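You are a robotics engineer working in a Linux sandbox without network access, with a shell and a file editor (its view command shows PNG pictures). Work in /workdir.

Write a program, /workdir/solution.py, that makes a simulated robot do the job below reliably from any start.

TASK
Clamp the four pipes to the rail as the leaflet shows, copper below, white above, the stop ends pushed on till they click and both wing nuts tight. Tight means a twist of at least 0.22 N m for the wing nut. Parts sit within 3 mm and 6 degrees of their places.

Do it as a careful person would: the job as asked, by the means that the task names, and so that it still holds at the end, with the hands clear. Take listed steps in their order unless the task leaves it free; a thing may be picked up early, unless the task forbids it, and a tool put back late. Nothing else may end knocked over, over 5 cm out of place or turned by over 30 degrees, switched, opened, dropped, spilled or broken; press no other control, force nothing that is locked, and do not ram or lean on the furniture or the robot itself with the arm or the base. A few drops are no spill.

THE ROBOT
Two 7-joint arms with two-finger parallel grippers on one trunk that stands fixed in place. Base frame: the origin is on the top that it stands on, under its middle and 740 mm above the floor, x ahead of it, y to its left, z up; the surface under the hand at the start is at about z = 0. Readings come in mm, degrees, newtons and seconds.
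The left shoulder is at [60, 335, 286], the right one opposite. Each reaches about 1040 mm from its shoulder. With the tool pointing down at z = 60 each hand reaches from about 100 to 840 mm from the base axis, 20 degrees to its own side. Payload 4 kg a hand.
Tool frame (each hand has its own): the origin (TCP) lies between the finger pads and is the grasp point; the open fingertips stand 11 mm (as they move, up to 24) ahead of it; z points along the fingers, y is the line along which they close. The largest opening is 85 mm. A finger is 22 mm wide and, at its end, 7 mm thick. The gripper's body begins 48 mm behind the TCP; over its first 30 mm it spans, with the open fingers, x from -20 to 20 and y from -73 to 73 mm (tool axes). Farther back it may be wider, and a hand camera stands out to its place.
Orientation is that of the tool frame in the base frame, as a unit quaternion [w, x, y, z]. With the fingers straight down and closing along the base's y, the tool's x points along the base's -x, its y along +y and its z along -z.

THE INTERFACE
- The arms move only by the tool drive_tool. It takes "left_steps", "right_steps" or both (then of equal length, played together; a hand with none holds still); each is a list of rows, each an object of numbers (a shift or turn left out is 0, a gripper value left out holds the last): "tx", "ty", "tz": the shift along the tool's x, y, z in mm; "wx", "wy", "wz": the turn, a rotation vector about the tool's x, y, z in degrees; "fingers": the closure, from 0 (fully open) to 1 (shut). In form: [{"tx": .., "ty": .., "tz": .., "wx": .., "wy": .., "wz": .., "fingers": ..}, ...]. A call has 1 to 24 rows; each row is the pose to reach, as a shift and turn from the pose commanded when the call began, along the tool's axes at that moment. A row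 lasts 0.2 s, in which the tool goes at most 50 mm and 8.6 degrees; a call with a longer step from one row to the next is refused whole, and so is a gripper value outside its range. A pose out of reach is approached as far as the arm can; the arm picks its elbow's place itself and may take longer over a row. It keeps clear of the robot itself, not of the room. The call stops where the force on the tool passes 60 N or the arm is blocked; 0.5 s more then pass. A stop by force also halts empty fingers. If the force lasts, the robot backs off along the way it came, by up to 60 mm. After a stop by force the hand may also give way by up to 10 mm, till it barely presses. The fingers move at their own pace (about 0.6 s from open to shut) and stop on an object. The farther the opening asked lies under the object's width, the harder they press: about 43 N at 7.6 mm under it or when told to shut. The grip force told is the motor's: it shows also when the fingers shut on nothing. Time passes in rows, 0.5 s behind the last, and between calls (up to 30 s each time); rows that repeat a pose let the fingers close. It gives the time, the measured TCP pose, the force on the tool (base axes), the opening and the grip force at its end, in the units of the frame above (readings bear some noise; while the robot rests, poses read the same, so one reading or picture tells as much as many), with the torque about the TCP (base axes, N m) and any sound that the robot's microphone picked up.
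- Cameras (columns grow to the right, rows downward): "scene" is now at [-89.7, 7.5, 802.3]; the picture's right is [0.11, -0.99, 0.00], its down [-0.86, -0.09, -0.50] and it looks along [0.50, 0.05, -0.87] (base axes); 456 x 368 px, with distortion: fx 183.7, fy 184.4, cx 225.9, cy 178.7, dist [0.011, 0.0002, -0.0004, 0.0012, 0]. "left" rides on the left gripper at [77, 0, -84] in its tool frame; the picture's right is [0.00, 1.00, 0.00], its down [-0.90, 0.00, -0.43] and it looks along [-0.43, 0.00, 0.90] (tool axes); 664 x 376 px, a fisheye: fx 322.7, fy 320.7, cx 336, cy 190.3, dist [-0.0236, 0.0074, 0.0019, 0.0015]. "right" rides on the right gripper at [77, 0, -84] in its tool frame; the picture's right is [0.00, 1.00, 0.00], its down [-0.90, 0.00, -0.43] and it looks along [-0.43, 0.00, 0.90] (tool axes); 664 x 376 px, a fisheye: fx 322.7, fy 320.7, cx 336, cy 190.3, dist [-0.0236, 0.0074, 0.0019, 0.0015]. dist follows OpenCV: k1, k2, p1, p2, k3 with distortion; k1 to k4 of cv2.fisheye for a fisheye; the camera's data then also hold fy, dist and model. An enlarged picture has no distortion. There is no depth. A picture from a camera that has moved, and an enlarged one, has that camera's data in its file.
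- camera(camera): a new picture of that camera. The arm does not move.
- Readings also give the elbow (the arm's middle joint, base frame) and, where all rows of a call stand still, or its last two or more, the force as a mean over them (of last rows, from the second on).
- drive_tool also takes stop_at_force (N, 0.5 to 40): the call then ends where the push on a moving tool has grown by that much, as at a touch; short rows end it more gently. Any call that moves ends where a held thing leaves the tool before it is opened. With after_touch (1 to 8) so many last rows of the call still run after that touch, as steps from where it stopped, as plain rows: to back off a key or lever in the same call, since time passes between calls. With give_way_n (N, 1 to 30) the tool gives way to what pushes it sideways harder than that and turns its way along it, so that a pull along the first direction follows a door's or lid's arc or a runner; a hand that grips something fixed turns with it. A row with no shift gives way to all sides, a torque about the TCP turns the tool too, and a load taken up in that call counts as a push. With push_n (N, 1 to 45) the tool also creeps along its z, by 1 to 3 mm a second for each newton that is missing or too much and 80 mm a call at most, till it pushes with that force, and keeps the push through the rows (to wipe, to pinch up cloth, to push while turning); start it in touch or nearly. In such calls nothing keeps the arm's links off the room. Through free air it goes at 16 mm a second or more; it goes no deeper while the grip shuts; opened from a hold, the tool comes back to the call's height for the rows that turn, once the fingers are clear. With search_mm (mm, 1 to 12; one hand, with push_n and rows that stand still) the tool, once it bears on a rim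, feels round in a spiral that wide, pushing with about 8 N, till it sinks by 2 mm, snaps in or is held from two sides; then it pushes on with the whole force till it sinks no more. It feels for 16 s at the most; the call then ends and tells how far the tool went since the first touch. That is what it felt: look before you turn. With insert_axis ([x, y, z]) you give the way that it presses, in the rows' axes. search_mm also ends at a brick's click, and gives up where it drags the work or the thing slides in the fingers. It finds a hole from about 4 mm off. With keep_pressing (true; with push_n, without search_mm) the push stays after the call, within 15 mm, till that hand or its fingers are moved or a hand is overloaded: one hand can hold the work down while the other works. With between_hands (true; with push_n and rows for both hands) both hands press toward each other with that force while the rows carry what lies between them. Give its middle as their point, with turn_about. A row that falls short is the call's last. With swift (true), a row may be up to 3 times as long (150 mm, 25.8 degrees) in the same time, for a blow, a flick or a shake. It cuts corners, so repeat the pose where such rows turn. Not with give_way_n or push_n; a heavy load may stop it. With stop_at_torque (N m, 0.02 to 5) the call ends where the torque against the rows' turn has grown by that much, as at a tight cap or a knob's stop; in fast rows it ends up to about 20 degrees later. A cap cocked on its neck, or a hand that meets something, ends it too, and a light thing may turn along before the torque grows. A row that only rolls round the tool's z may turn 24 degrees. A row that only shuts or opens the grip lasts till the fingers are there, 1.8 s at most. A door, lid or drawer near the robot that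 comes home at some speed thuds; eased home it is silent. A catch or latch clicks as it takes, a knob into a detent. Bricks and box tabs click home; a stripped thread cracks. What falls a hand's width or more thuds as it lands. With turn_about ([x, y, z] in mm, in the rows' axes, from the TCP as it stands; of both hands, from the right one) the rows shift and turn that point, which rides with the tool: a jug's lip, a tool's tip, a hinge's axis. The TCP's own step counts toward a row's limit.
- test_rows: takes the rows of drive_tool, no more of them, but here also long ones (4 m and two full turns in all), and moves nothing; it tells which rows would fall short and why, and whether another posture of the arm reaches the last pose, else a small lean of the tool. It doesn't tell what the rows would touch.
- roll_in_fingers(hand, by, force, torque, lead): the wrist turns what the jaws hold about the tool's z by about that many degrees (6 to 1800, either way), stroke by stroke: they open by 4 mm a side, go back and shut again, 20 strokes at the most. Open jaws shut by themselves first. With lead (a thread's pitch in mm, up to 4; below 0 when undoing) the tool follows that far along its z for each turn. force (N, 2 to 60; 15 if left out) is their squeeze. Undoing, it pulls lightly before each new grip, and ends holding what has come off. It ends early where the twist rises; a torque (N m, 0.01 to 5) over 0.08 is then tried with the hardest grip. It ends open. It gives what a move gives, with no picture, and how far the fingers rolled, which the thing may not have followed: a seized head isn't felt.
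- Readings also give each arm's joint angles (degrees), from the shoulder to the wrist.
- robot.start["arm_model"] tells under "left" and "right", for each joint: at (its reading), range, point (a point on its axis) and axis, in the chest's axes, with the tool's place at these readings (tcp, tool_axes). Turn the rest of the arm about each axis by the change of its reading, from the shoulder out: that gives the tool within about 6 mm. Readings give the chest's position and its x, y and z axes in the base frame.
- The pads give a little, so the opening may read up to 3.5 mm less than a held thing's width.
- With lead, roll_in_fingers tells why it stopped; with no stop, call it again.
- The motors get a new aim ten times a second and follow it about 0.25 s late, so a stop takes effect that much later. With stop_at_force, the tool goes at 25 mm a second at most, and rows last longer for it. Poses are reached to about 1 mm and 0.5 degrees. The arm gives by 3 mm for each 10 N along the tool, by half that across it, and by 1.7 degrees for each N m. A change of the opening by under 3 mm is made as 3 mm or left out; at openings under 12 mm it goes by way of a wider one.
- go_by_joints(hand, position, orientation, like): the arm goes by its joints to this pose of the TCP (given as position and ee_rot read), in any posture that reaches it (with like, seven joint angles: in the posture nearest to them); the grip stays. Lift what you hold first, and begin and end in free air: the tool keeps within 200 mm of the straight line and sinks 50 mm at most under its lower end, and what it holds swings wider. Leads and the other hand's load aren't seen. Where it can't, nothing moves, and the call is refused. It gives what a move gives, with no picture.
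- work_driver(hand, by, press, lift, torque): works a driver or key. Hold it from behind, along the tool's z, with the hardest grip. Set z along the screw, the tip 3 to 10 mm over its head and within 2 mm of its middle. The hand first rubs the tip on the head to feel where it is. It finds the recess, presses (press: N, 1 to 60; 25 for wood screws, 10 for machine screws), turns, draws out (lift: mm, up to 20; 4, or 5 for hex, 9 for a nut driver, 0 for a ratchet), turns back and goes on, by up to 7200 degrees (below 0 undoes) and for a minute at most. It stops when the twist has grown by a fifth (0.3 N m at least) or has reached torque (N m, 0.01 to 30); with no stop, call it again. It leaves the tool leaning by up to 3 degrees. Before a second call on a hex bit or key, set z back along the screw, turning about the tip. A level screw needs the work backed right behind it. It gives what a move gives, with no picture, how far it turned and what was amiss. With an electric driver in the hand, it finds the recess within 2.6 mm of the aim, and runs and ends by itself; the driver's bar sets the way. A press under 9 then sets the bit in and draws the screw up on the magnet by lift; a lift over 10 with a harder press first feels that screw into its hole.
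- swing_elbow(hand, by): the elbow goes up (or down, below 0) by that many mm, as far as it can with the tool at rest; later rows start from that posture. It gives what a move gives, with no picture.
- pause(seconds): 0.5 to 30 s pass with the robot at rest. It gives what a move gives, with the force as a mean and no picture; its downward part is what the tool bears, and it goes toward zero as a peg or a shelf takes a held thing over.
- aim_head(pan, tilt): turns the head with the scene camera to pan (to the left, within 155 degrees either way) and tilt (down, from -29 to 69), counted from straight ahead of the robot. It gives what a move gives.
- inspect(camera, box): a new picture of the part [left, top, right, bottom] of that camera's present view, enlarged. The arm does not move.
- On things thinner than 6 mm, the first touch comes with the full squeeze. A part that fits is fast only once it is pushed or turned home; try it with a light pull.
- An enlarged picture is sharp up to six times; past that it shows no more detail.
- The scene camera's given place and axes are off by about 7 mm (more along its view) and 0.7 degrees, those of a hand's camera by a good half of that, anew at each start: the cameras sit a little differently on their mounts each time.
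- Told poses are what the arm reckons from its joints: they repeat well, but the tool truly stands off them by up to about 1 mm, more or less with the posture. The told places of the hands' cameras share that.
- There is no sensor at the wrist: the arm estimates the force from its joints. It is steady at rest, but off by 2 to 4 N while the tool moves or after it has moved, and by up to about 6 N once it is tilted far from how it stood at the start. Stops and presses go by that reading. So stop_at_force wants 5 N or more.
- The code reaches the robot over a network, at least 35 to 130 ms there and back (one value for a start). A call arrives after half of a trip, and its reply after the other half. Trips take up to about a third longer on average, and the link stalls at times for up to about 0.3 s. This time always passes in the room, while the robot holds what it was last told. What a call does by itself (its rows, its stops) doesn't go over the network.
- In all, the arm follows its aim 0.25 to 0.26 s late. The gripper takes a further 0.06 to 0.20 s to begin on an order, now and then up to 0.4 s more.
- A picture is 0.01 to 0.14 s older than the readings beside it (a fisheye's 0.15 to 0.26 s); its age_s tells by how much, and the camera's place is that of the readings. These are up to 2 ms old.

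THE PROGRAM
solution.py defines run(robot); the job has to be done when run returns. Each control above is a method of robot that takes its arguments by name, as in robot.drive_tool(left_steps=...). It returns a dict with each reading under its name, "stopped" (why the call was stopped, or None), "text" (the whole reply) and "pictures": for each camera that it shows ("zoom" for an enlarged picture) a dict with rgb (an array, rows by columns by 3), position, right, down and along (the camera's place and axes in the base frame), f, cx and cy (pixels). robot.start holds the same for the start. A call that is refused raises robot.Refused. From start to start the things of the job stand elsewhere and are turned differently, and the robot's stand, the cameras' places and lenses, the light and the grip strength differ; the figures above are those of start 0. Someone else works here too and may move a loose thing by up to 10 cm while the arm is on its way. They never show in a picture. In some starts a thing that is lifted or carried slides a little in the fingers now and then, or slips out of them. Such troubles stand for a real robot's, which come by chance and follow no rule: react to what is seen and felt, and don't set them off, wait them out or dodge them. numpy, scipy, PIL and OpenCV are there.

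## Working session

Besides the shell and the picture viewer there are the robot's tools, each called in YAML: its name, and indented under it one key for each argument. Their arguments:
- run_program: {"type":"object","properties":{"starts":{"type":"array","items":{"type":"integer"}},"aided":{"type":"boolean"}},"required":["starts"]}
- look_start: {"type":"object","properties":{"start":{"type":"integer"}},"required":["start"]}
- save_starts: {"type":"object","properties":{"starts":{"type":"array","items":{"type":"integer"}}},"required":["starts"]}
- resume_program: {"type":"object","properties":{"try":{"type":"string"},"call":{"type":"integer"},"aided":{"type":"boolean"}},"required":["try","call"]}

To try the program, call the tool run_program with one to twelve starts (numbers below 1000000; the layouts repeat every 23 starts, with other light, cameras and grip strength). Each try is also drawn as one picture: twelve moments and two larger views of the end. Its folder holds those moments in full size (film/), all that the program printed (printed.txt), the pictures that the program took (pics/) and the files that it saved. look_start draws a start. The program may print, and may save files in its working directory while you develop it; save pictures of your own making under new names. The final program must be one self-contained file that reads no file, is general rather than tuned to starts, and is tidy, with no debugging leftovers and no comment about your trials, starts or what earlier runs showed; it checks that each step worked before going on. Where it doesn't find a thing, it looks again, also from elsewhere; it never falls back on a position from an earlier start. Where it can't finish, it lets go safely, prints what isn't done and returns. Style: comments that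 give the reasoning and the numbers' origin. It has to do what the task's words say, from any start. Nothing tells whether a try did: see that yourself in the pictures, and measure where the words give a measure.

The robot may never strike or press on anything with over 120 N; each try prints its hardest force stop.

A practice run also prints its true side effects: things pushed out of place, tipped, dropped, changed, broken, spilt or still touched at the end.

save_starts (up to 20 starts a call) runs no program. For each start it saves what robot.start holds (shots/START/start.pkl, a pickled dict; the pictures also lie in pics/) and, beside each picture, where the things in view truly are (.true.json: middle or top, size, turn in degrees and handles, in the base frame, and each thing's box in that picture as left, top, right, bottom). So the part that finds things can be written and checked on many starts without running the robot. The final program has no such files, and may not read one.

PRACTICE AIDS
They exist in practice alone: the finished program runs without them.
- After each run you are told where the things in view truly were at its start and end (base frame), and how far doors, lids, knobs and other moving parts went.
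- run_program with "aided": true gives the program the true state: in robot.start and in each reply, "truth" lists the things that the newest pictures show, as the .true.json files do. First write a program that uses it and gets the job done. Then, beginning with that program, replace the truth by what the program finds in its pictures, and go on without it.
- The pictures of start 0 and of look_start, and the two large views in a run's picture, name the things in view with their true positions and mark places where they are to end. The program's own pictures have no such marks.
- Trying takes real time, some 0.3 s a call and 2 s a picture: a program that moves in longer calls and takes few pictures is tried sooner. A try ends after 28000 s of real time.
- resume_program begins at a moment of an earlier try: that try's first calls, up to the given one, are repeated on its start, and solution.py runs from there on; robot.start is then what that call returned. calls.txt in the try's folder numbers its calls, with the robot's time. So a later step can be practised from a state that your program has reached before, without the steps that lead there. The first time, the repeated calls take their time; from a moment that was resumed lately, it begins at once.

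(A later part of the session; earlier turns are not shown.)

```bash
cd /workdir && cat src/e_arms.py src/f_table.py
```

```text
# -------------------------------------------------------------------------------- arms

def tool_pose(position, yaw, pitch=0.0):
    """Fingers down, with the camera behind them looking toward `yaw`; they lean that way by `pitch`."""
    return pose(position, Z * yaw) @ spin(Y, 180 - pitch)


def yaw_and_pitch(tool):
    yaw = heading(tool[:3, 1]) - 90
    return yaw, np.degrees(np.arctan2(tool[:3, 2] @ spin(Z, yaw)[:3, 0], -tool[2, 2]))


# The fingers swing as they close: the closure, and how far the tips stand ahead of the TCP, by opening.
OPENINGS = (0, 21.7, 29.4, 38.4, 51.1, 68.5, 85.2)
CLOSURES = (1, 0.75, 0.65, 0.55, 0.4, 0.2, 0)
TIPS = (24.1, 24.2, 24, 22.9, 21, 17, 11)
WIDE_OPEN, SHUT = 85, 0
PAD = 11.0      # half a finger's width


def tip(opening):
    return np.interp(opening, OPENINGS, TIPS)


@functools.lru_cache(None)
def finger_model(opening):
    """The gripper's front, which its camera sees: the palm, and for each finger its tip, pad and knuckle."""
    inner, end = opening / 2, tip(opening)
    solids = [block(-20, 20, -73, 73, -80, -48)]
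    for turn in (FLAT, ABOUT):
        solids += [block(-PAD, PAD, inner, inner + 6.5, end - 7, end, turn),
                   block(-PAD, PAD, inner, inner + 13, end - 38, end - 7, turn),
                   block(-20, 20, inner, inner + 28, -48, end - 38, turn)]
    return Model(solids)


@functools.lru_cache(None)
def hand_model(opening):
    """The same with the gripper's body, the camera and its bracket, and the wrist."""
    return Model(finger_model(opening).solids + [post(43, -138, -80), block(-54, 92, -14, 14, -121, -85),
                                                 block(-46, 78, -48, 48, -170, -138), post(48, -355, -170)])


def raised(frame, height):
    return shift(z=height) @ frame


def creep(start, end, step):
    """Poses a short row apart, for a gentle touch."""
    return [blend(start, end, share) for share in np.linspace(0, 1, int(gap(start, end)[0] / step) + 2)]


HOVER = 110.0       # this high over its place, even the lowest clamp clears the stud's tip
WRIST, UPPER_ARM, FOREARM = 310.0, 420.8, 314.4     # from the arm model's joints


class Arm:
    """One arm with its hand and camera."""

    def __init__(self, robot, readings, side):
        self.robot, self.readings, self.side = robot, readings, side
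        self.sign = 1 if side == "left" else -1
        self.shoulder = np.r_[robot.start["arm_model"][side]["point"][0][:2], 0] + robot.start["chest position"]
        self.aim = self.pose            # the pose last commanded, from which rows count
        self.lens = robot.start["pictures"][side]
        self.mount = inverse(self.pose) @ Picture(self.lens).told
        self.correction = np.eye(4)     # of the camera's pose, from the calibration
        self.rail = None                # the rail's pose as this arm reckons it
        self.load = None                # the part in the hand, with its pose in the tool's frame
        self.width = 0                  # of what the fingers last closed on

    def call(self, control, **arguments):
        reply = getattr(self.robot, control)(**arguments)
        self.readings.update(reply)
        return reply

    def read(self, name):
        return np.array(self.readings[f"{self.side}_{name}"], float)

    @property
    def pose(self):
        return pose(self.read("position"), Rotation.from_quat(np.roll(self.read("ee_rot"), -1)).as_matrix())

    @property
    def opening(self):
        return round(float(self.read("width")))

    @property
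    def roll(self):
        """The last joint's angle from its stop; it falls as the hand turns clockwise, seen from above."""
        return 180 - self.sign * self.read("joint angles")[6]

    @property
    def fingers(self):
        return Body(finger_model(self.opening), self.pose)

    def row(self, goal, opening=None):
        row = dict(zip(("tx", "ty", "tz", "wx", "wy", "wz"), twist(inverse(self.aim) @ goal).tolist()))
        return row if opening is None else dict(row, fingers=float(np.interp(opening, OPENINGS, CLOSURES)))

    def drive(self, path, opening=None, **options):
        """Follow a list of poses, and end at rest. Returns the reply, which tells of a stop."""
        poses = []
        for start, end in zip([self.aim] + path, path):
            distance, angle = gap(start, end)
            count = int(max(distance / 48, angle / 8.3)) + 1
            poses += [blend(start, end, (i + 1) / count) for i in range(count)]
        # 20 rows turn by less than half a turn, so that their rotation vectors don't wrap round.
        for first in range(0, len(poses), 20):
            chunk = poses[first:first + 20]
            rows = [self.row(goal, opening) for goal in chunk + chunk[-1:]]
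            reply = self.call("drive_tool", **{f"{self.side}_steps": rows}, **options)
            self.follow(chunk[-1], reply)
            self.mind_load()
            if reply["stopped"]:
                break
        return reply

    def mind_load(self):
        """The pads give by up to 3.5 mm; fingers that have closed further have lost their load."""
        if self.load and self.opening < self.width - 6:
            name, self.load = self.load.kind.name, None
            raise Setback(f"the {name} slipped out of the {self.side} hand")

    def follow(self, goal, reply):
        """Keep track of the commanded pose, which isn't told. A stop leaves it about where the tool
        is. In free air the measured pose is blended in, as errors in the rows' axes would add up."""
        way = goal[:3, 3] - self.aim[:3, 3]
        if reply["stopped"] and gap(self.aim, goal)[1] < 1:
            self.aim = shift(*unit(way) * (unit(way) @ (self.pose - self.aim)[:3, 3])) @ self.aim
        else:
            self.aim = goal
        distance, angle = gap(self.aim, self.pose)
        if np.linalg.norm(self.read("wrist_force")) < 8 and (distance > 4 or angle > 2):
            self.aim = self.pose
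        elif np.linalg.norm(self.read("wrist_force")) < 4 and not reply["stopped"]:
            self.aim = blend(self.aim, self.pose, 0.4)

    def move(self, path, opening=None):
        """Follow a path through free air."""
        reply = self.drive(path, opening)
        distance, angle = gap(self.pose, path[-1])
        if reply["stopped"] or distance > 6 or angle > 3:
            self.aim = self.pose
            raise Setback(f"the {self.side} arm didn't arrive: {reply['stopped'] or 'out of reach'}")

    def feel(self, goal, slow=4.0, beyond=0.0, force=6):
        """Go straight to a pose and on beyond it, till something is touched. The stop comes 0.25 s late,
        so the last stretch is taken slowly. Returns by how much the tool is short of the pose."""
        way = unit((goal - self.aim)[:3, 3])
        # The force reading drifts while the arm moves; an early stop is only believed if it recurs.
        for threshold in (force, force + 5):
            near = shift(*-way * np.clip(way @ (goal - self.aim)[:3, 3], 0, slow)) @ goal
            reply = self.drive(creep(near, shift(*way * beyond) @ goal, 1.2), stop_at_force=threshold)
            short = way @ (goal - self.pose)[:3, 3]
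            if not reply["stopped"] or short < 1.5:
                break
        return short

    def grip(self, opening):
        """Only move the fingers; such a row lasts till they are there."""
        self.call("drive_tool", **{f"{self.side}_steps": [{"fingers": self.row(self.aim, opening)["fingers"]}]})

    def close_on(self, width):
        self.grip(SHUT)
        self.width = width
        if not -5 < self.opening - width < 3:
            found = self.opening
            self.grip(max(found, width) + 12)
            raise Setback(f"the {self.side} hand closed to {found} mm instead of {width}")

    def leave(self, opening):
        """Let go, and rise."""
        self.load = None
        self.grip(opening)
        self.move([raised(self.aim, HOVER)])

    def reaches(self, path):
        rows, last = [self.row(goal) for goal in path], np.zeros(3)
        for row in rows:    # past half a turn, the rotation vector has to run on rather than wrap round
            turn = np.array([row["wx"], row["wy"], row["wz"]])
            last = min(turn, turn - 360 * unit(turn), key=lambda choice: np.linalg.norm(choice - last))
            row.update(zip(("wx", "wy", "wz"), last.tolist()))
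        try:
            reply = self.robot.test_rows(**{f"{self.side}_steps": rows})
        except self.robot.Refused:
            return False
        return "every row is in reach" in reply["text"]

    def posture(self, tool):
        """With the elbow up: what it costs to hold a pose, and the last joint's angle from its stop."""
        line = apply(tool, -WRIST * Z) - self.shoulder
        length = np.linalg.norm(line)
        along = np.clip((UPPER_ARM ** 2 - FOREARM ** 2 + length ** 2) / (2 * length), -UPPER_ARM, UPPER_ARM)
        elbow = along * unit(line) + np.sqrt(UPPER_ARM ** 2 - along ** 2) * unit(Z - line * line[2] / length ** 2)
        forearm = unit(line - elbow) @ tool[:3, :3]
        bend, roll = np.degrees(np.arccos(forearm[2])), heading(-forearm) % 360
        # The joints' ranges allow 243 to 735 mm from shoulder to wrist, a bend of the wrist of 117
        # degrees and a roll of 175 either way. A straight wrist has to spin to follow the tool.
        # Right over the shoulder the arm leans far back, or swings round. It has to pass before the mast.
        crossing = self.shoulder[0] + line[0] * self.shoulder[1] / -line[1] if self.sign * line[1] < -280 else 200
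        margins = np.array([length - 243, 735 - length, 125 - bend, bend + 15, 185 - abs(roll - 180),
                            np.hypot(line[0], line[1]) - 60, crossing + 10])
        if margins.min() < 0:
            return np.inf, roll
        return 6 * (np.maximum(1 - margins / (70, 60, 25, 40, 45, 180, 70), 0) ** 2).sum(), roll

    def lookout(self, point, yaw, pitch, distance, aside=0):
        """The tool's pose from which a point is seen a little above the fingers."""
        tool = tool_pose((0, 0, 0), yaw, pitch)
        return shift(*(point - apply(tool @ self.mount, (aside, -0.1 * distance, distance)))) @ tool

    def develop(self, data):
        """A picture's told place differs from the hand's by up to a millimetre; what counts is the hand's."""
        turn = Picture(data).told[:3, :3] @ self.mount[:3, :3].T
        return Picture(dict(data, position=self.pose[:3, 3] + turn @ self.mount[:3, 3]), self.correction)

    def look(self):
        return self.develop(self.call("camera", camera=self.side)["pictures"][self.side])

    def look_at(self, body, margin=12):
        """An enlarged picture of a body and a margin round it."""
        pixels = Picture(self.lens).project(apply(body.pose, body.model.points), self.pose @ self.mount @ self.correction)
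        size = np.array(self.lens["rgb"].shape[1::-1])
        scale = self.lens["f"] / np.linalg.norm((self.pose @ self.mount - body.pose)[:3, 3])
        low = np.clip(pixels.min(0) - margin * scale, 0, size - 110)
        high = np.clip(pixels.max(0) + margin * scale, low + 110, size)     # sharp up to six times
        reply = self.call("inspect", camera=self.side, box=[int(value) for value in (*low, *high)])
        return self.develop(reply["pictures"]["zoom"])


# ------------------------------------------------------------------ what is on the table

# The robot's own mast (foot, plate and pole) and the columns of its arms, measured in the hands' pictures.
ROBOT_BODIES = [Body(Model([post(51, 0, 80), block(-116, 66, -25, 25, 78, 104), post(18, 104, 118, shift(-88)),
                            post(17, 0, 700, pose((-5, 0, 100), Y * -11))]), FLAT),
                Body(Model([post(50, 0, 340)]), shift(60, 330)), Body(Model([post(50, 0, 340)]), shift(60, -330))]
# The wood that a pipe or a cover starts on, in that part's frame.
RACK = Model([block(-92, 92, -48, 48, -25, -15), block(-92, -68, -48, 48, -25, -5), block(68, 92, -48, 48, -25, -5)])
BATTEN = Model([block(-14, 14, -35, 35, -16, -5)])
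NEEDED = {GREEN: 4, BLACK: 2, COVER: 2, COPPER: 2, WHITE: 2, STOP_END: 4, NUT: 2}
SURE, POSSIBLE = 0.45, 0.22     # of a part's trust


class Table:
    """All that has been seen of the table and the things on it."""

    def __init__(self):
        self.bare = np.zeros(GROUND.shape[:2], bool)    # where wood has been seen
        self.top = np.zeros(GROUND.shape[:2], np.uint8)
        self.rail, self.leaflet, self.stands = None, [], []
        self.loose, self.fitted = [], []                # the poses of fitted parts are in the rail's frame

    def assembly(self, rail=None, without=None):
        rail = self.rail if rail is None else rail
        return [] if rail is None else [Body(RAIL.model, rail)] + [
            Body(part.kind.model, rail @ part.pose) for part in self.fitted if part is not without]

    def bodies(self, without=None):
        return (ROBOT_BODIES + self.leaflet + self.stands + self.assembly()
                + [part.body for part in self.loose if part is not without])

    def missing(self, kinds):
        parts = self.fitted + [part for part in self.loose if part.trust > SURE]
        return [kind for kind in kinds if sum(part.kind is kind for part in parts) < NEEDED[kind]]

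    def map(self, view):
        """Add the wood that a view shows. The top is the outline round the largest stretch of it."""
        self.bare |= cv2.morphologyEx(view.share("wood"), cv2.MORPH_OPEN, disc(4)) > 0
        outline = largest_outline(self.bare)
        if outline is not None:
            self.top = cv2.fillConvexPoly(np.zeros_like(self.top), outline, 1)

    def find_leaflet(self):
        """The leaflet hides the largest part of the top. Its foot is that part's longest side toward
        the rail, and from there it leans back at 45 degrees."""
        hidden = self.top & ~self.bare
        cv2.circle(hidden, to_cells(self.rail[:3, 3]).astype(int).tolist(), round(160 / CELL), 0, -1)
        outline = largest_outline(cv2.morphologyEx(hidden, cv2.MORPH_OPEN, disc(20)))
        if outline is None:
            return
        corners = cv2.approxPolyDP(outline, 8 / CELL, True)[:, 0] * CELL + MAP_CORNER
        sides = np.roll(corners, -1, 0) - corners
        middles, backs = corners + sides / 2, sides @ [[0, 1], [-1, 0]]
        backs *= np.sign((backs * (corners.mean(0) - middles)).sum(1))[:, None]
        foot = (backs * unit(middles - self.rail[:2, 3])).sum(1).argmax()
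        half = max(np.linalg.norm(sides[foot]), 420) / 2 + 25
        slope = pose([*middles[foot], 0], Z * heading(backs[foot])) @ spin(Y, -47)
        self.leaflet = [Body(Model([block(-3, 420, -half, half, -60, 0)]), slope)]

    def note(self, view):
        """Bring the list of loose parts up to date with a view."""
        for body in self.leaflet + self.assembly():
            view.cover(body)
        wood = view.share("wood")
        self.loose = [part for part in self.loose if view.filled(part.body, wood) < 0.6]
        for part in self.loose:
            if part.trust > 0.6 and view.filled(part.body, wood) < 0.2:
                view.cover(part.body)
        # Large things first, since a corner of one may pass for a small one.
        region = cv2.dilate(self.top, np.ones((25, 25), np.uint8))
        for kinds in ([COPPER, WHITE], [GREEN], [BLACK, COVER], [STOP_END, NUT]):
            for part in view.find(kinds, region):
                self.add(part)

    def holds(self, part):
        return sample(self.top, to_cells(part.core)[None]).mean() > 0.7

    def add(self, part):
        """Take a find into the list, unless it is off the top or a better one is in its place."""
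        if part.trust < POSSIBLE or not self.holds(part):
            return
        rivals = [other for other in self.loose if part.overlaps(other)]
        if all(part.trust > other.trust for other in rivals):
            self.loose = [other for other in self.loose if other not in rivals] + [part]
            stand = {COPPER: RACK, WHITE: RACK, COVER: BATTEN}.get(part.kind)
            if stand and part.trust > SURE and not self.fitted:
                self.stands = [body for body in self.stands if gap(body.pose, part.pose)[0] > 20]
                self.stands.append(Body(stand, level(part.pose) @ shift(z=part.kind.rests[0][2, 3] - part.pose[2, 3])))

    def free_spots(self, origin):
        """A few places to set a part down, with their costs: roomy, well inside the top, handy for
        both arms and not far from where the part comes from."""
        spots = grid(np.arange(160, 660, 35), np.arange(-280, 300, 35))
        spots = spots[sample(cv2.erode(self.top, disc(55)), to_cells(spots)[None])[0] > 0]
        rings = [circle_samples(radius, 5, 15)[:, :3] for radius in (10, 30, 50, 70, 90)]
        bodies, costs = self.bodies(), []
        for spot in spots:
            free = next((count for count, ring in enumerate(rings) if clearance(ring + [*spot, 0], bodies) < 12), len(rings))
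            costs.append(len(rings) - free + np.linalg.norm(spot - (380, 30)) / 200 + np.linalg.norm(spot - origin) / 400)
        chosen = []
        for index in np.argsort(costs):
            if len(chosen) < 4 and all(np.linalg.norm(spots[index] - spot) > 70 for _, spot in chosen):
                chosen.append((costs[index], spots[index]))
        return chosen
```

```bash
cd /workdir && cat src/g_plans.py src/h_job.py
```

```text
# ---------------------------------------------------------------------------- planning

# `hold` is the part's pose in the tool's frame. `placement` is its place in the rail's frame, or None
# if it is only to be set down elsewhere, with the hand at `last_pitch`.
Plan = namedtuple("Plan", "cost arm part grasp hold width placement last_pitch opening", defaults=[None])


def same_way_up(first, second):
    return first[2, :3] @ second[2, :3] > 0.9


def placements(kind, place, goal):
    """The poses that count as the goal and that a part can be brought into without tipping it."""
    return [goal @ twin for twin in kind.twins if same_way_up(goal @ twin, place)]


def plain_grasps(kind):
    """Grasps across a part's width, in its level frame, each with a cost for being off the middle,
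    and whether the part can be fitted in it. A stop end is pushed on with the camera over its mouth
    and the wrist leaning away from the other hand; a nut is turned about the tool's axis."""
    for facing, offset, pitch in itertools.product((0, 180), kind.offsets, (0, -15, 15, -30, 30)):
        lean = np.radians(pitch)
        height = PAD * abs(np.sin(lean)) - kind.dip
        fingertips = tool_pose((offset - height * np.tan(lean), 0, height), 0, pitch)
        yield (abs(offset) / 25 + abs(pitch) / 15, spin(Z, facing) @ fingertips @ shift(z=-tip(kind.widths[1])),
               {STOP_END: facing == 0 and pitch < 0, NUT: pitch == 0}.get(kind, True))


def tipping_grasps(kind, place):
    """Grasps for a quarter turn, with their holds, widths and the part's pose after it. The hand leans 45
    degrees one way to take the part and the other way to leave it, so the face that the fingers point
    to comes to lie below. The pads' corners stay 1.3 mm inside that face and the present bottom."""
    inset = PAD * np.sin(np.pi / 4) + 1.3
    stands_round = kind.is_round and abs(place[2, 0]) > 0.7
    for roll, (axis, width), facing, way in itertools.product(
            range(0, 180 if stands_round else 1, 30), kind.widths.items(), (-90, 90), (-1, 1)):
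        part = place @ spin(X, roll)
        frame = pose(part[:3, 3], Z * (heading(part[:3, axis]) + facing))
        tipped = frame @ spin(Y, 90 * way) @ inverse(frame) @ part
        if abs(part[2, axis]) < 0.3 and any(placements(kind, tipped, rest) for rest in kind.rests):
            x, _, z = apply(inverse(frame) @ part, kind.model.points).T
            fingertips = (way * min((way * x).max() - inset, 7), 0, max(z.min() + inset, -7))
            grasp = frame @ tool_pose(fingertips, 0, 45 * way) @ shift(z=-tip(width))
            yield grasp, inverse(grasp) @ part, width, tipped


def turns_needed(kind, place, goal, most=2):
    if placements(kind, place, goal):
        return 0
    later = [turns_needed(kind, tipped, goal, most - 1) for *_, tipped in tipping_grasps(kind, place) if most]
    return 1 + min(later, default=np.inf)


def room(tool, width, bodies, margins=(20, 12, 8)):
    """What it costs to bring the open hand down to a pose, and the opening that suits it best."""
    options = []
    for margin in margins:
        points = Body(hand_model(width + margin), tool).points
        least = min(clearance(points + height * Z, bodies) for height in (0, 20, 50, HOVER))
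        options.append(((max(9 - least, 0) / 4) ** 2 + (margins[0] - margin) / 8 if least > 2 else np.inf, width + margin))
        if least > 9:
            break
    return min(options)


def cheapest(candidates, complete):
    """The best of some plans whose costs can only grow when they are worked out in full."""
    best = None
    for candidate in sorted(candidates, key=lambda candidate: candidate.cost):
        if candidate.cost >= (best.cost if best else np.inf):
            break
        candidate = complete(candidate)
        if candidate.cost < (best.cost if best else np.inf):
            best = candidate
    return best


class Planner:
    """Chooses arms, grasps and places to set things down."""

    def __init__(self, table, arms):
        self.table, self.arms = table, arms
        self.barred = []    # pairs of an arm and a pose that it turned out not to reach

    def strain(self, arm, tool):
        if any(arm is other and np.less(gap(tool, place), (12, 10)).all() for other, place in self.barred):
            return np.inf
        return max(arm.posture(tool)[0], arm.posture(raised(tool, HOVER))[0])

    def options(self, part, goal, fitters):
        """Ways to take a part: to fit it, to tip it toward the right way up, or to move it where it is handier."""
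        kind, turns = part.kind, turns_needed(part.kind, part.pose, goal)
        # Two turns are seldom needed, so first look at a part that may lie otherwise than it seemed.
        base = 6 * turns - 4 * (turns == 2 and bool(part.guesses)) + 12 * (part.trust < SURE)
        for arm in self.arms:
            def plan(cost, grasp, hold, width, placement, last_pitch):
                cost += base + self.strain(arm, grasp) + gap(arm.aim, grasp)[0] / 400
                return Plan(cost, arm, part, grasp, hold, width, placement, last_pitch)

            for cost, relative, suits in plain_grasps(kind) if turns == 0 else ():
                grasp = level(part.pose) @ relative
                hold = inverse(grasp) @ part.pose
                for placement in placements(kind, part.pose, goal) if suits and arm in fitters else ():
                    target = arm.rail @ placement @ inverse(hold)
                    yield plan(cost + self.strain(arm, target), grasp, hold, kind.widths[1], placement, None)
                yield plan(cost + 12, grasp, hold, kind.widths[1], None, yaw_and_pitch(grasp)[1])
            for grasp, hold, width, tipped in tipping_grasps(kind, part.pose) if turns else ():
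                if turns_needed(kind, tipped, goal, 1) < turns:
                    yield plan(0.5 * (arm not in fitters), grasp, hold, width, None, -yaw_and_pitch(grasp)[1])

    def choose(self, parts, goal, fitters):
        """The best plan for getting one of these parts to the goal, or None."""
        def complete(plan):
            bodies = self.table.bodies(plan.part)
            cost, opening = room(plan.grasp, plan.width, bodies, (10,) if plan.part.kind is COVER else (20, 12, 8))
            if plan.placement is not None and cost < np.inf:
                cost += room(self.table.rail @ plan.placement @ inverse(plan.hold), plan.width, bodies, (12, 8))[0]
            return plan._replace(cost=plan.cost + cost, opening=opening)

        return cheapest([plan for part in parts for plan in self.options(part, goal, fitters)], complete)

    def parking(self, arm, pitch, goal, fitters):
        """The best way for a hand at this pitch to set its load down, with the next grasp in mind."""
        kind, hold, bodies = arm.load.kind, arm.load.pose, self.table.bodies()
        tool = tool_pose((0, 0, 0), 0, pitch)
        # Whatever the part's tilt in the fingers, it is to lie square on the table.
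        axis = np.abs((tool @ hold)[2, :3]).argmax()
        up = (tool @ hold)[:3, axis] * np.sign((tool @ hold)[2, axis])
        tool = pose(turn=np.degrees(np.cross(up, Z))) @ tool
        points = apply(tool @ hold, kind.model.points)
        tool = shift(*-(tool @ hold)[:2, 3], -points[:, 2].min()) @ tool
        candidates = []
        for (cost, spot), yaw in itertools.product(self.table.free_spots(arm.aim[:2, 3]), range(0, 360, 30)):
            target = pose([*spot, 0], Z * yaw) @ tool
            candidates.append(Plan(cost + self.strain(arm, target) + gap(arm.aim, target)[1] / 200, arm,
                                   Part(kind, target @ hold), target, hold, arm.width, None, pitch))

        def complete(plan):
            cost, opening = room(plan.grasp, plan.width, bodies, (16, 10))
            if clearance(plan.part.body.points, bodies) < 10 or not self.table.holds(plan.part):
                cost = np.inf
            if cost < np.inf and goal is not None:
                later = self.choose([plan.part], goal, fitters)
                cost += min(later.cost if later else np.inf, 30) / 2
            return plan._replace(cost=plan.cost + cost, opening=opening)

        return cheapest(sorted(candidates, key=lambda plan: plan.cost)[:24], complete)


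# ----------------------------------------------------------------------------- the job

# Places to look from, for the left hand (x, y, z, yaw, pitch); the right hand mirrors them.
FIRST_LOOKS = [(560, 170, 340, 180, -15), (330, 230, 360, 180, -15), (210, 130, 360, 90, -15)]
MORE_LOOKS = [[(250, 300, 260, 180, 10), (300, 0, 260, 135, -10), (480, 60, 260, 90, -15), (650, 250, 260, 90, -15),
               (680, 400, 260, 90, -15)],
              [(100, 130, 280, -130, 20), (-80, 130, 260, -90, 20)]]
PARK = (400, 560, 380)                          # beside the work and over the leaflet
PARK_JOINTS = (-33, 13, 0, 78, 0, 89)           # there, with the elbow straight up
PASSAGE = [(320, 170), (110, 115), (-110, 115)]  # between an arm's column and the mast


class Job:
    """The two arms, and what is known of the table."""

    def __init__(self, robot):
        readings = dict(robot.start)
        self.robot, self.table = robot, Table()
        self.arms = [Arm(robot, readings, side) for side in ("left", "right")]
        self.planner = Planner(self.table, self.arms)

    def other(self, arm):
        return self.arms[arm is self.arms[0]]

    # ---- moving about

    def route(self, arm, goal, load=None, then=(), opening=WIDE_OPEN):
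        """A path that keeps the hand and its load clear of the room, and that the arm can follow
        on to the poses `then`. Paths may rise, go by the passage, and turn the wrist either way."""
        start = arm.aim
        (yaw, pitch), (last_yaw, last_pitch) = yaw_and_pitch(start), yaw_and_pitch(goal)
        passage = np.array(PASSAGE) * (1, arm.sign)
        detours = [passage[:0]] + [passage[i:j][::way] for i in range(3) for j in range(i + 1, 4)
                                   for way in ((1, -1) if j > i + 1 else (1,))]
        paths = []
        for height, detour, turns in itertools.product((0, 200, 270, 380), detours, (-1, 0, 1)):
            turn = wrap(last_yaw - yaw) + 360 * turns
            ends = np.maximum([start[2, 3], goal[2, 3]], height)
            if abs(turn) > 440 or (height and ends[0] + ends[1] < start[2, 3] + goal[2, 3] + 10):
                continue
            corners = np.vstack([start[:2, 3], detour, goal[:2, 3]])
            lengths = np.r_[0, np.cumsum(np.linalg.norm(np.diff(corners, axis=0), axis=1) + 1e-6)]
            shares = np.linspace(0, 1, min(int(max(lengths[-1] / 47, abs(turn) / 24)) + 2, 20))
            places = np.c_[[np.interp(shares, lengths / lengths[-1], column) for column in corners.T]].T
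            path = [tool_pose([*place, np.interp(share, (0, 1), ends)], yaw + share * turn,
                              pitch + share * (last_pitch - pitch)) for share, place in zip(shares, places)]
            strains, rolls = np.transpose([arm.posture(tool) for tool in path[::2] + [goal]])
            cost = (lengths[-1] + 2 * (ends.sum() - start[2, 3] - goal[2, 3])) / 200 + abs(turn) / 150
            cost += np.minimum(strains, 30).mean() + 15 * (np.abs(np.diff(rolls)).max() > 180)
            # A pose is repeated at a corner, which the lagging arm would cut.
            paths.append((cost, path[:1] * (2 if ends[0] > start[2, 3] else 0) + path[1:-1]
                          + path[-1:] * (2 if ends[1] > goal[2, 3] else 0) + [goal]))
        points = Body(hand_model(opening), FLAT).points
        if load:
            points = np.vstack([points, load.body.points])
        bodies = self.table.bodies() + [Body(hand_model(WIDE_OPEN), self.other(arm).pose)]
        margin = min(18, *[clearance(apply(tool, points), bodies) - 2 for tool in (start, goal)])
        tests = 0
        for _, path in sorted(paths, key=lambda entry: entry[0]):
            if tests < 7 and all(clearance(apply(tool, points), bodies) > margin for first, second in
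                                 zip([start] + path, path) for tool in creep(first, second, 25)[1:]):
                tests += 1
                if arm.reaches(path[-22:] + list(then)):
                    return path
        raise OutOfReach(f"the {arm.side} arm has no way to {goal[:3, 3].round()}")

    def travel(self, arm, goal, then=(), alone=True, opening=WIDE_OPEN):
        """Go to a pose through free air, with the other arm out of the way; an empty hand opens."""
        if alone:
            self.park(self.other(arm))
        if arm.load:
            arm.move(self.route(arm, goal, arm.load, then, arm.opening))
        else:
            arm.move(self.route(arm, goal, None, then, opening), opening)

    def park(self, arm):
        place = np.array(PARK) * (1, arm.sign, 1)
        if np.linalg.norm(arm.aim[:3, 3] - place) < 20:
            return
        bearing, joints = heading(place - arm.shoulder), arm.read("joint angles")
        roll = np.clip(-arm.sign * joints[6], -100, 100)
        goal = tool_pose(place, bearing + 180 + roll)
        try:
            self.travel(arm, goal, alone=False)
        except OutOfReach:
            arm.drive([raised(arm.aim, max(0, PARK[2] - arm.aim[2, 3]))])
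        # Rows let the elbow wander; a move by the joints puts it back.
        if gap(arm.aim, goal)[0] > 20 or np.abs(arm.read("joint angles")[[2, 4]]).max() > 40:
            quaternion = np.roll(Rotation.from_matrix(goal[:3, :3]).as_quat(), 1)
            arm.call("go_by_joints", hand=arm.side, position=place.tolist(), orientation=quaternion.tolist(),
                     like=[*PARK_JOINTS, float(-arm.sign * roll)])
            arm.aim = arm.pose

    # ---- looking

    def tour(self, looks):
        """Yield an arm with a wide picture from each of the places that it can get to."""
        for arm in sorted(self.arms, key=lambda arm: abs(arm.aim[1, 3])):
            for x, y, z, yaw, pitch in looks:
                with contextlib.suppress(OutOfReach):
                    self.travel(arm, tool_pose((x, arm.sign * y, z), arm.sign * yaw, pitch))
                    yield arm, arm.look()

    def view(self, picture, fingers):
        view = View(picture, ROBOT_BODIES + [fingers])
        self.table.map(view)
        return view

    def survey(self):
        """Find the rail, calibrate both cameras on it, and then find the leaflet and the parts."""
        shots, rails = [], []
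        for looks in (FIRST_LOOKS, MORE_LOOKS[0]):
            for arm, picture in self.tour(looks):
                shots.append((arm, picture, arm.fingers))
                rails += self.view(picture, arm.fingers).find([RAIL], self.table.top)
            rail = max(rails, key=lambda part: part.trust, default=None)
            if rail and rail.trust > POSSIBLE:
                break
        else:
            raise Setback("the rail wasn't found")
        self.table.rail = rail.pose
        self.table.find_leaflet()
        for arm in sorted(self.arms, key=lambda arm: abs(arm.aim[1, 3])):
            self.calibrate(arm)
        self.table.bare[:] = False
        views = [self.view(picture.corrected(arm.correction), fingers) for arm, picture, fingers in shots]
        self.table.find_leaflet()
        for view in views:
            self.table.note(view)
        self.search(MORE_LOOKS, NEEDED)

    def search(self, tours, kinds):
        """Look from more places for as long as parts of these kinds are missing."""
        for looks in tours:
            if self.table.missing(kinds):
                for arm, picture in self.tour(looks):
                    self.table.note(self.view(picture, arm.fingers))
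                    if not self.table.missing(kinds):
                        return

    def calibrate(self, arm):
        """Views from four sides tell the camera's offset, which turns with the hand, from the rail's place."""
        bearing, fits = heading(self.table.rail[:3, 3] - arm.shoulder), []
        for roll, pitch, distance, aside in ((50, -15, 300, -100), (135, 10, 290, 100), (225, -25, 310, -100),
                                             (310, 0, 290, 100), (180, -10, 350, 0), (90, -10, 350, 0)):
            if len(fits) < 4:
                with contextlib.suppress(OutOfReach):
                    self.travel(arm, arm.lookout(self.table.rail[:3, 3], bearing + roll, pitch, distance, aside))
                    picture = arm.look_at(Body(RAIL.model, self.table.rail), 25)
                    fit = Fit(picture, RAIL.model, self.table.rail, self.table.rail, [9, 9, 7, 1, 1, 2], [arm.fingers],
                              grid(span(18, 1.5), span(18, 1.5), span(9, 4.5), [0], [0], span(1.5, 0.75)))
                    fits += [fit] if fit.support > 0.55 else []
        if len(fits) < 3:
            raise Setback(f"the {arm.side} camera doesn't see the rail well enough")
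        arm.correction, arm.rail = calibrate(fits, self.table.rail)
        self.table.rail = arm.rail
```

```bash
cd /workdir && cat src/i_steps.py; cat x_log.py rs.py dev.py build.sh
```

```text
    # ---- taking and leaving parts

    def candidates(self, kind):
        """The loose parts of a kind, after a search if none is known."""
        if not any(part.kind is kind and part.trust > SURE for part in self.table.loose):
            self.search([FIRST_LOOKS] + MORE_LOOKS, [kind])
        return [part for part in self.table.loose if part.kind is kind]

    def examine(self, arm, part):
        """Measure a part from close by. If it isn't as expected, see what is there instead."""
        fit = best_fit(arm.look_at(part.body), part.kind, [part.pose] + part.guesses, [arm.fingers] + ROBOT_BODIES, 5)
        log("examine", part.kind.name, fit.support, twist(inverse(part.pose) @ fit.pose), fit=fit)
        if fit.support > 0.6:
            part.pose, part.trust, part.guesses = fit.pose, 1.0, []
            return True
        self.table.loose.remove(part)
        self.table.note(self.view(arm.look(), arm.fingers))
        return False

    def approach(self, plan):
        """Go to where the part is seen well: over the grasp, or for a pipe higher up and crosswise."""
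        hover = raised(plan.grasp, HOVER)
        lookouts = [hover]
        if plan.part.kind.model is PIPE_MODEL:
            lookouts = sorted((plan.arm.lookout(plan.part.pose[:3, 3], heading(plan.part.pose[:3, 0]) + turn, pitch, 250)
                               for turn in (-90, 90) for pitch in (-15, 10)), key=lambda tool: plan.arm.posture(tool)[0])
        for lookout in lookouts:
            with contextlib.suppress(OutOfReach):
                self.travel(plan.arm, lookout, then=[plan.grasp] if lookout is hover else [])
                return True
        self.planner.barred.append((plan.arm, plan.grasp))
        return False

    def fetch(self, kind, goal, fitters):
        """Take a part in a grasp that suits its place, after tipping or moving it if need be."""
        for _ in range(12):
            plan = self.planner.choose(self.candidates(kind), goal, fitters)
            if plan is None:
                raise Setback(f"no {kind.name} is in sight and within reach")
            if not (self.approach(plan) and self.examine(plan.arm, plan.part)):
                continue
            arm, part = plan.arm, plan.part
            plan = self.planner.choose(self.candidates(kind), goal, fitters)
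            if plan and plan.arm is arm and plan.part is part and self.pick(plan):
                if plan.placement is not None:
                    return plan
                self.set_down(arm, plan.last_pitch, goal, fitters)
        raise Setback(f"no {kind.name} could be got ready")

    def pick(self, plan):
        arm, part = plan.arm, plan.part
        log("pick", arm.side, part.kind.name, plan.cost, plan.grasp[:3, 3], np.array(yaw_and_pitch(plan.grasp)), plan.opening, plan.placement is not None)
        try:
            self.travel(arm, raised(plan.grasp, HOVER), then=[plan.grasp], opening=plan.opening)
        except OutOfReach:
            self.planner.barred.append((arm, plan.grasp))
            return False
        arm.move([raised(plan.grasp, 55)])
        if part.kind is COVER:
            # It is only 4 mm thick, so the fingertips first find what it lies on. They reach
            # 1.3 mm further as they close.
            short = arm.feel(raised(plan.grasp, -1.8), beyond=3, force=5)
            arm.move([raised(arm.aim, arm.pose[2, 3] - arm.aim[2, 3] + 1.6)])
        else:
            short = arm.feel(plan.grasp, force=8)
        log("  short", short, arm.read("wrist_force"))
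        if short > 2.5:
            raise Setback(f"the {arm.side} hand met something on its way to the {part.kind.name}")
        arm.close_on(plan.width)
        self.table.loose.remove(part)
        arm.load = Part(part.kind, plan.hold)
        arm.move([raised(arm.aim, HOVER)])
        return True

    def check_load(self, arm):
        """Measure how the part sits in the hand. It can only slide and turn in the plane of the pads."""
        load = arm.load
        picture = arm.look_at(Body(load.kind.model, arm.pose @ load.pose), 15)
        tool = picture.told @ inverse(arm.mount)
        body, about = Body(load.kind.model, tool @ load.pose), tool @ shift(z=12)
        along = FIXED if body.model is PIPE_MODEL else 6    # a pipe's ends are out of sight
        fit = Fit(picture, *body, about, [along / 2, 0.7, 3, FIXED, 5, FIXED], [arm.fingers],
                  grid(span(along, along / 4) if along > 1 else [0], [0], span(6, 1.5), [0], span(12, 3), [0]))
        log("in hand", load.kind.name, fit.support, fit.change, arm.opening, fit=fit)
        if fit.support < 0.4:
            raise Setback(f"the {load.kind.name} has shifted in the {arm.side} hand")
        load.pose = inverse(tool) @ fit.placed(fit.change * (1, 0, 1, 0, 1, 0))

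    def set_down(self, arm, pitch, goal=None, fitters=()):
        """Put the load on a free spot of the table."""
        for _ in range(4):
            plan = self.planner.parking(arm, pitch, goal, fitters)
            if plan is None:
                break
            log("set down", plan.cost, plan.part.pose[:3, 3], np.array(yaw_and_pitch(plan.grasp)))
            try:
                self.travel(arm, raised(plan.grasp, HOVER), then=[plan.grasp])
            except OutOfReach:
                self.planner.barred.append((arm, plan.grasp))
                continue
            with contextlib.suppress(Setback):
                self.check_load(arm)
            target = plan.part.pose @ inverse(arm.load.pose)
            arm.move([raised(target, 50)])
            short = arm.feel(target, beyond=3, force=5)
            log("  short", short, arm.read("wrist_force"))
            if short < 6:
                self.table.loose.append(plan.part)
                arm.leave(plan.opening)
                return
            arm.move([raised(target, HOVER)])
            self.table.note(self.view(arm.look(), arm.fingers))
            self.planner.barred.append((arm, plan.grasp))
        raise Setback("there is no room to set a part down")

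    # ---- fitting parts

    def bring(self, plan, place):
        """Carry the load to over its place, and return the tool's pose that puts it there."""
        arm = plan.arm
        target = place @ inverse(arm.load.pose)
        try:
            self.travel(arm, raised(target, HOVER), then=[target])
        except OutOfReach:
            self.planner.barred.append((arm, target))
            raise
        self.check_load(arm)
        return place @ inverse(arm.load.pose)

    def place_of(self, plan):
        """Where the load is to be, as the arm reckons it. A pipe or stop end keeps its roll."""
        return plan.arm.rail @ plan.placement

    def seat(self, arm, target):
        """Lower the load till it bears, which has to be at the right height, and leave it."""
        short = arm.feel(target, beyond=3)
        log("  seat", short, arm.read("wrist_force"))
        if abs(short) > 2:
            raise Setback(f"the {arm.load.kind.name} came to rest {short:.0f} mm off its height")
        arm.leave(room(target, arm.width, self.table.assembly(arm.rail), (12, 8))[1])

    def thread(self, plan):
        """Put a clamp or a cover over its stud. If it lands on the stud's tip, try round about."""
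        arm, place = plan.arm, self.place_of(plan)
        target = self.bring(plan, place)
        entry = raised(target, arm.rail[2, 3] + STUD_TOP - apply(place, arm.load.kind.model.points)[:, 2].min())
        for nudge in NUDGES:
            arm.move([shift(*nudge, 4) @ entry])
            short = arm.feel(shift(*nudge, -6) @ entry, slow=10)
            log("  entry", nudge, short, arm.read("wrist_force"))
            if short < 2:
                return self.seat(arm, shift(*nudge) @ target)
        raise Setback(f"the {arm.load.kind.name} doesn't go over the stud")

    def lay(self, plan):
        target = self.bring(plan, self.place_of(plan))
        plan.arm.move([raised(target, 25)])
        self.seat(plan.arm, target)

    def hold(self, arm, pipe, alone):
        """Grip a pipe that lies in the clamps, 30 mm from its middle toward the brass end."""
        place = arm.rail @ pipe.pose
        grasps = [place @ tool_pose((-30, 0, tip(22) - pipe.kind.dip), facing, pitch)
                  for facing, pitch in ((0, 0), (0, 15), (180, -15), (0, 30), (180, -30))]
        for grasp in sorted(grasps, key=lambda grasp: arm.posture(grasp)[0] + abs(yaw_and_pitch(grasp)[1]) / 10):
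            with contextlib.suppress(OutOfReach):
                self.travel(arm, raised(grasp, HOVER), then=[grasp], alone=alone, opening=34)
                break
        else:
            raise Setback(f"the {arm.side} hand can't get at the {pipe.kind.name}")
        arm.move([raised(grasp, 40)])
        if arm.feel(grasp, force=8) > 2.5:
            raise Setback(f"the {arm.side} hand met something on its way to the {pipe.kind.name}")
        arm.close_on(22)

    def push_on(self, plan):
        """Push a stop end on till it clicks, while the other hand holds the pipe."""
        arm, holder = plan.arm, self.other(plan.arm)
        pipe = min((part for part in self.table.fitted if part.kind.model is PIPE_MODEL),
                   key=lambda part: gap(part.pose, plan.placement)[0])
        # Its mouth begins 5 mm before the pipe's end, and it goes on by 22 mm.
        place = arm.rail @ shift(pipe.pose[0, 3] + 27) @ plan.placement
        self.bring(plan, place)
        self.hold(holder, pipe, alone=False)
        start, way = place @ inverse(arm.load.pose), -arm.rail[:3, 0]
        arm.move([raised(start, 40)])
        if arm.feel(start, force=8) > 2:
            raise Setback("something is in the stop end's way")
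        for nudge in NUDGES:
            aside = shift(*arm.rail[:3, 1:3] @ nudge)
            arm.move([aside @ start])
            short = arm.feel(shift(*way * 11) @ aside @ start, slow=11)
            log("  mouth", nudge, short, arm.read("wrist_force"))
            if short < 3:
                break
        else:
            raise Setback("the stop end doesn't go over the pipe")
        home = holder.pose
        for _ in range(30):
            # Both arms give by about 5 mm for 10 N; the holder makes up for that, so the pipe stays put.
            reply = self.drive_both({arm: shift(*way * 2.5) @ arm.aim,
                                     holder: shift(*way * (way @ (home - holder.pose)[:3, 3])) @ holder.aim})
            push = -way @ arm.read("wrist_force")
            depth = way @ (arm.pose - start - holder.pose + home)[:3, 3] - 5
            log("  push", depth, push, way @ holder.read("wrist_force"), way @ (holder.pose - home)[:3, 3], reply.get("heard"), reply["stopped"])
            if "snap" in str(reply.get("heard")) or push > 48 or reply["stopped"]:
                break
        self.drive_both({hand: shift(*way * (way @ (hand.pose - hand.aim)[:3, 3])) @ hand.aim for hand in self.arms})
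        arm.leave(38)
        holder.move([shift(*way * pipe.pose[0, 3]) @ home])
        holder.leave(34)
        if "snap" not in str(reply.get("heard")):
            raise Setback("the stop end didn't click")

    def drive_both(self, goals):
        reply = self.arms[0].call("drive_tool", **{f"{arm.side}_steps": [arm.row(goal)] * 2 for arm, goal in goals.items()})
        for arm, goal in goals.items():
            arm.aim = arm.pose if reply["stopped"] else goal
            arm.mind_load()
        return reply

    def turn(self, arm, axis, angle, sink=0.0, step=22.0, **options):
        """Turn the hand clockwise about an upright axis, sinking meanwhile. Returns the angle turned."""
        start, count = arm.aim, int(np.ceil(abs(angle) / step))
        about = shift(*axis)
        path = [shift(z=-sink * share) @ about @ spin(Z, -angle * share) @ inverse(about) @ start
                for share in np.arange(1, count + 1) / count]
        roll, size = arm.roll, int(min(170 / step, 22))
        for first in range(0, count, size):
            chunk = path[first:first + size]
            reply = arm.call("drive_tool", **{f"{arm.side}_steps": [arm.row(goal) for goal in chunk + chunk[-1:]]}, **options)
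            arm.aim = chunk[-1]
            if reply["stopped"]:
                share = (roll - arm.roll) / angle
                arm.aim = shift(z=-sink * share) @ about @ spin(Z, -angle * share) @ inverse(about) @ start
                break
        arm.mind_load()
        return roll - arm.roll

    def screw_on(self, plan):
        """Start a wing nut on its stud, and turn it down in strokes of half a turn till it is tight."""
        arm, place = plan.arm, self.place_of(plan)
        seated = self.bring(plan, place)
        arm.move([raised(seated, 25)])
        height = arm.rail[2, 3] + STUD_TOP - apply(place, NUT.model.points)[:, 2].min()
        for nudge in NUDGES[:7]:
            axis = place[:2, 3] + nudge
            arm.move([shift(*(axis - (arm.aim @ arm.load.pose)[:2, 3]), seated[2, 3] + height + 5 - arm.aim[2, 3]) @ arm.aim])
            self.turn(arm, axis, arm.roll - 330)
            short = arm.feel(raised(arm.aim, seated[2, 3] + height - arm.aim[2, 3]), slow=5, beyond=3, force=5)
            arm.move([raised(arm.aim, arm.pose[2, 3] - arm.aim[2, 3] - 1.2)])
            log("  touch", nudge, short, arm.pose[2, 3], arm.read("wrist_force"))
            self.turn(arm, axis, 300, LEAD * 300 / 360)
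            # A nut that has taken the thread holds the hand back from rising.
            down, before = arm.aim, arm.pose[2, 3]
            arm.drive([raised(down, 3.5)])
            log("  pull", before, arm.pose[2, 3], arm.read("wrist_force"), arm.read("moment"))
            if arm.read("wrist_force")[2] < -4:
                break
        else:
            raise Setback("the wing nut doesn't take the thread")
        arm.load = None
        arm.drive([raised(down, before - down[2, 3])])
        self.tighten(arm, axis, seated[2, 3])

    def tighten(self, arm, axis, lowest):
        for stroke in range(24):
            # Open to 56 mm, the fingers pass the wings, which span 42.
            arm.grip(56)
            self.turn(arm, axis, -180)
            arm.grip(SHUT)
            sink = min(LEAD / 2, max(arm.aim[2, 3] - lowest, 0))
            near = arm.aim[2, 3] - lowest < 2 * LEAD
            turned = self.turn(arm, axis, 180, sink, 9 if near else 22, stop_at_torque=0.4 if near else 0.6)
            log("  stroke", turned, arm.pose[2, 3] - lowest, arm.opening, arm.read("wrist_force"), arm.read("moment"))
            while turned < 177:
                if arm.read("moment")[2] > TIGHT:
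                    arm.leave(56)
                    return
                turned += self.turn(arm, axis, min(4, 180 - turned))
                log("    ", turned, arm.read("moment"))
        arm.leave(56)
        raise Setback("the wing nut doesn't get tight")

    # ---- checking

    def review(self, kind, goal):
        """How a part sits on the rail, measured in one picture with the rail itself; None if it isn't there."""
        arm = min(self.arms, key=lambda arm: gap(arm.aim, self.table.rail)[0])
        along = heading(arm.rail[:3, 0])
        lookouts = [arm.lookout(apply(arm.rail, (0, 0, 40)), along + turn, pitch, 290) for turn in (-90, 90) for pitch in (0, -15)]
        self.travel(arm, min(lookouts, key=lambda tool: arm.posture(tool)[0] + gap(arm.aim, tool)[1] / 200))
        picture = arm.look_at(Body(RAIL.model, arm.rail), 35)
        others = self.table.assembly(arm.rail)[1:] + [arm.fingers]
        rail = Fit(picture, RAIL.model, arm.rail, arm.rail, [1.5, 1.5, 0.5, FIXED, FIXED, 0.3],
                   others + [Body(kind.model, arm.rail @ goal)])
        place = rail.pose @ goal
        is_pipe = kind.model is PIPE_MODEL
        fit = Fit(picture, kind.model, place, pose(place[:3, 3], rail.pose[:3, :3]), [6, 1.5, 1, 1, 0.5, 2 if not is_pipe else 0.3],
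                  self.table.assembly(rail.pose) + [arm.fingers],
                  grid(span(12 if kind.is_round else 1.5, 1.5), [0], [0], [0], [0], span(90, 5) if kind is NUT else [0]))
        log("review", kind.name, rail.support, rail.change[[0, 1, 2, 5]], fit.support, fit.change, fit=fit)
        return inverse(rail.pose) @ fit.pose if fit.support > 0.45 else None

    def fit(self, kind, goal):
        pusher = max(self.arms, key=lambda arm: arm.shoulder @ self.table.rail[:3, 0])
        plan = self.fetch(kind, goal, [pusher] if kind is STOP_END else self.arms)
        {STOP_END: self.push_on, NUT: self.screw_on, COPPER: self.lay, WHITE: self.lay}.get(kind, self.thread)(plan)
        seen = self.review(kind, goal)
        if seen is None:
            raise Setback(f"the {kind.name} isn't seen in its place")
        self.table.fitted.append(Part(kind, shift(seen[0, 3] - goal[0, 3]) @ goal if kind.model is PIPE_MODEL else goal))
        if kind is STOP_END:
            for part in self.table.fitted:
                if part.kind.model is PIPE_MODEL and np.allclose(part.pose[1:3, 3], goal[1:3, 3]):
                    part.pose[0, 3] = seen[0, 3] - goal[0, 3]


LEAD, TIGHT = 1.25, 0.5
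NUDGES = [np.zeros(2)] + [radius * np.array([np.cos(angle), np.sin(angle)])
                          for radius, count in ((1.3, 6), (2.6, 12)) for angle in np.arange(count) * 2 * np.pi / count]


def on_studs(kind, height, turn=FLAT):
    return [(kind, shift(x, 0, height) @ spin(Z, 90) @ turn) for x in (-STUD_X, STUD_X)]


def in_grooves(kind, height, x=0.0):
    return [(kind, shift(x, y, height)) for y in (-PIPE_Y, PIPE_Y)]


STEPS = (on_studs(GREEN, 32) + in_grooves(COPPER, 42) + in_grooves(STOP_END, 42, 132) + on_studs(BLACK, 64)
         + in_grooves(WHITE, 86) + in_grooves(STOP_END, 86, 132) + on_studs(GREEN, 96, OVER) + on_studs(COVER, 108)
         + on_studs(NUT, 121))


import pickle, time, traceback
np.set_printoptions(precision=2,suppress=True,linewidth=200)
JOB=[None]; NCALL=[0]
def log(*a,fit=None):
    j=JOB[0]
    print(f"[{NCALL[0]} {j.arms[0].readings['time_s']:.0f}s]",*[round(float(x),2) if isinstance(x,(float,np.floating)) else x for x in a],flush=True)
    if fit is not None:
        im=fit.picture.rgb[:,:,::-1].copy(); w=getattr(fit,'weights',np.zeros(len(fit.points)))
        if len(w)!=len(fit.points): w=np.zeros(len(fit.points))
        for p,q in zip(fit.pixels(fit.change) if len(w) else [],w): cv2.circle(im,(int(p[0]*16),int(p[1]*16)),16,(255,255,0) if q>.5 else (0,0,255),-1,cv2.LINE_AA,4)
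        cv2.imwrite(f"fit_{NCALL[0]:04d}.jpg",im)
class Counted:
    def __init__(s,r): s.r=r; s.start=r.start; s.Refused=r.Refused
    def __getattr__(s,n):
        def f(**k):
            NCALL[0]+=1
            out=getattr(s.r,n)(**k)
            if n!='test_rows' and (out.get('heard') or out.get('stopped') and 'stop_at' not in str(k.keys())): print('   !!',NCALL[0],n,out.get('heard'),out.get('stopped'))
            if n=='test_rows' and 'every row' not in out['text']: print('   ??',NCALL[0],out['text'][:170])
            return out
        return f
KINDS={k.name:k for k in NEEDED}
def save(job,i):
    T=job.table; pk=lambda ps:[(p.kind.name,p.pose,p.trust,p.guesses) for p in ps]
    pickle.dump(dict(i=i,call=NCALL[0],bare=np.packbits(T.bare),top=np.packbits(T.top),rail=T.rail,leaflet=[(b.model.solids[0].low,b.model.solids[0].high,b.pose) for b in T.leaflet],
      stands=[(b.model is RACK,b.pose) for b in T.stands],loose=pk(T.loose),fitted=pk(T.fitted),arms=[(a.correction,a.rail,a.mount,a.aim,a.shoulder,{k:v for k,v in a.lens.items() if k!='rgb'}) for a in job.arms]),open(f'state_{i:02d}.pkl','wb'))
    print('SAVED',i,'call',NCALL[0],'cpu',round(time.process_time()))
def restore(robot,d):
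    st=robot.start; st.setdefault('pictures',{})
    for side,a in zip(('left','right'),d['arms']): st['pictures'][side]=dict(a[5],rgb=np.zeros((376,664,3),np.uint8))
    job=Job(robot); T=job.table; sh=T.bare.shape; up=lambda ps:[Part(KINDS[n],p,t,g) for n,p,t,g in ps]
    T.bare=np.unpackbits(d['bare'])[:T.bare.size].reshape(sh)>0; T.top=np.unpackbits(d['top'])[:T.bare.size].reshape(sh); T.rail=d['rail']
    T.leaflet=[Body(Model([block(l[0],h[0],l[1],h[1],l[2],h[2])]),p) for l,h,p in d['leaflet']]; T.stands=[Body(RACK if r else BATTEN,p) for r,p in d['stands']]
    T.loose,T.fitted=up(d['loose']),up(d['fitted'])
    for a,x in zip(job.arms,d['arms']): a.correction,a.rail,a.mount,a.aim,a.shoulder=x[:5]
    NCALL[0]=d['call']
    return job
STATE=None
def run(robot):
    robot=Counted(robot); first=0
    if STATE:
        import base64,zlib; d=pickle.loads(zlib.decompress(base64.b64decode(STATE))); JOB[0]=job=restore(robot,d); first=d['i']
    else:
        JOB[0]=job=Job(robot); job.survey()
        for a in job.arms: log('cal',twist(a.correction),twist(a.rail))
        for p in job.table.loose: log(' ',p.kind.name,p.pose[:3,3].round(),p.trust)
    for i,(kind,goal) in list(enumerate(STEPS))[first:]:
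        save(job,i)
        try: job.fit(kind,goal)
        except Setback as e: traceback.print_exc(); print('SETBACK',e); return
    for a in job.arms: job.park(a)
    log('DONE')
# rs.py run step : build a solution that resumes from the saved state; prints the call number
import sys,pickle,base64,zlib,subprocess
raw=open(f'/workdir/runs/{sys.argv[1]}/state_{int(sys.argv[2]):02d}.pkl','rb').read()
s=open('/workdir/x_log.py').read().replace('STATE=None','STATE='+repr(base64.b64encode(zlib.compress(raw)).decode()))
open('/workdir/x_res.py','w').write(s); subprocess.run(['/workdir/build.sh','x_res.py']); print('call',pickle.loads(raw)['call'])
import glob, json, pickle, sys, os
SRC=sorted(glob.glob('/workdir/src/*.py'))
open('/workdir/joined.py','w').write(''.join(open(f).read() for f in SRC)); exec(compile(open('/workdir/joined.py').read(),'/workdir/joined.py','exec'))
def log(*a,**k): pass
np.set_printoptions(precision=2,suppress=True,linewidth=150)
def loadpic(path):
    if path.endswith('.pkl'): return pickle.load(open(path,'rb'))
    d=json.load(open(path[:-4]+'.json')); d['rgb']=cv2.imread(path)[:,:,::-1].copy(); return d
def draw(fit,im=None,k=1):
    if im is None: im=cv2.resize(fit.picture.rgb[:,:,::-1],None,fx=k,fy=k,interpolation=cv2.INTER_CUBIC)
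    w=getattr(fit,'weights',np.zeros(len(fit.points)))
    if len(w)!=len(fit.points): w=np.zeros(len(fit.points))
    for p,a in zip(fit.pixels(fit.change),w):
        q=((p+.5)*k-.5)*16
        cv2.circle(im,(int(q[0]),int(q[1])),16,(255,255,0) if a>.5 else (0,0,255),-1,cv2.LINE_AA,4)
    return im
def sheet(ims,cols,path,size=None):
    if size: ims=[cv2.resize(i,None,fx=size/i.shape[1],fy=size/i.shape[1],interpolation=cv2.INTER_AREA) for i in ims]
    h=max(i.shape[0] for i in ims); w=max(i.shape[1] for i in ims)
    ims=[cv2.copyMakeBorder(i,0,h-i.shape[0],0,w-i.shape[1],0) for i in ims]
    while len(ims)%cols: ims.append(np.zeros_like(ims[0]))
    cv2.imwrite(path,np.vstack([np.hstack(ims[r:r+cols]) for r in range(0,len(ims),cols)]))
#!/bin/sh
# build.sh [extra file appended]
cd /workdir; cat src/*.py $1 > solution.py; python -m py_compile solution.py && wc -l solution.py
```

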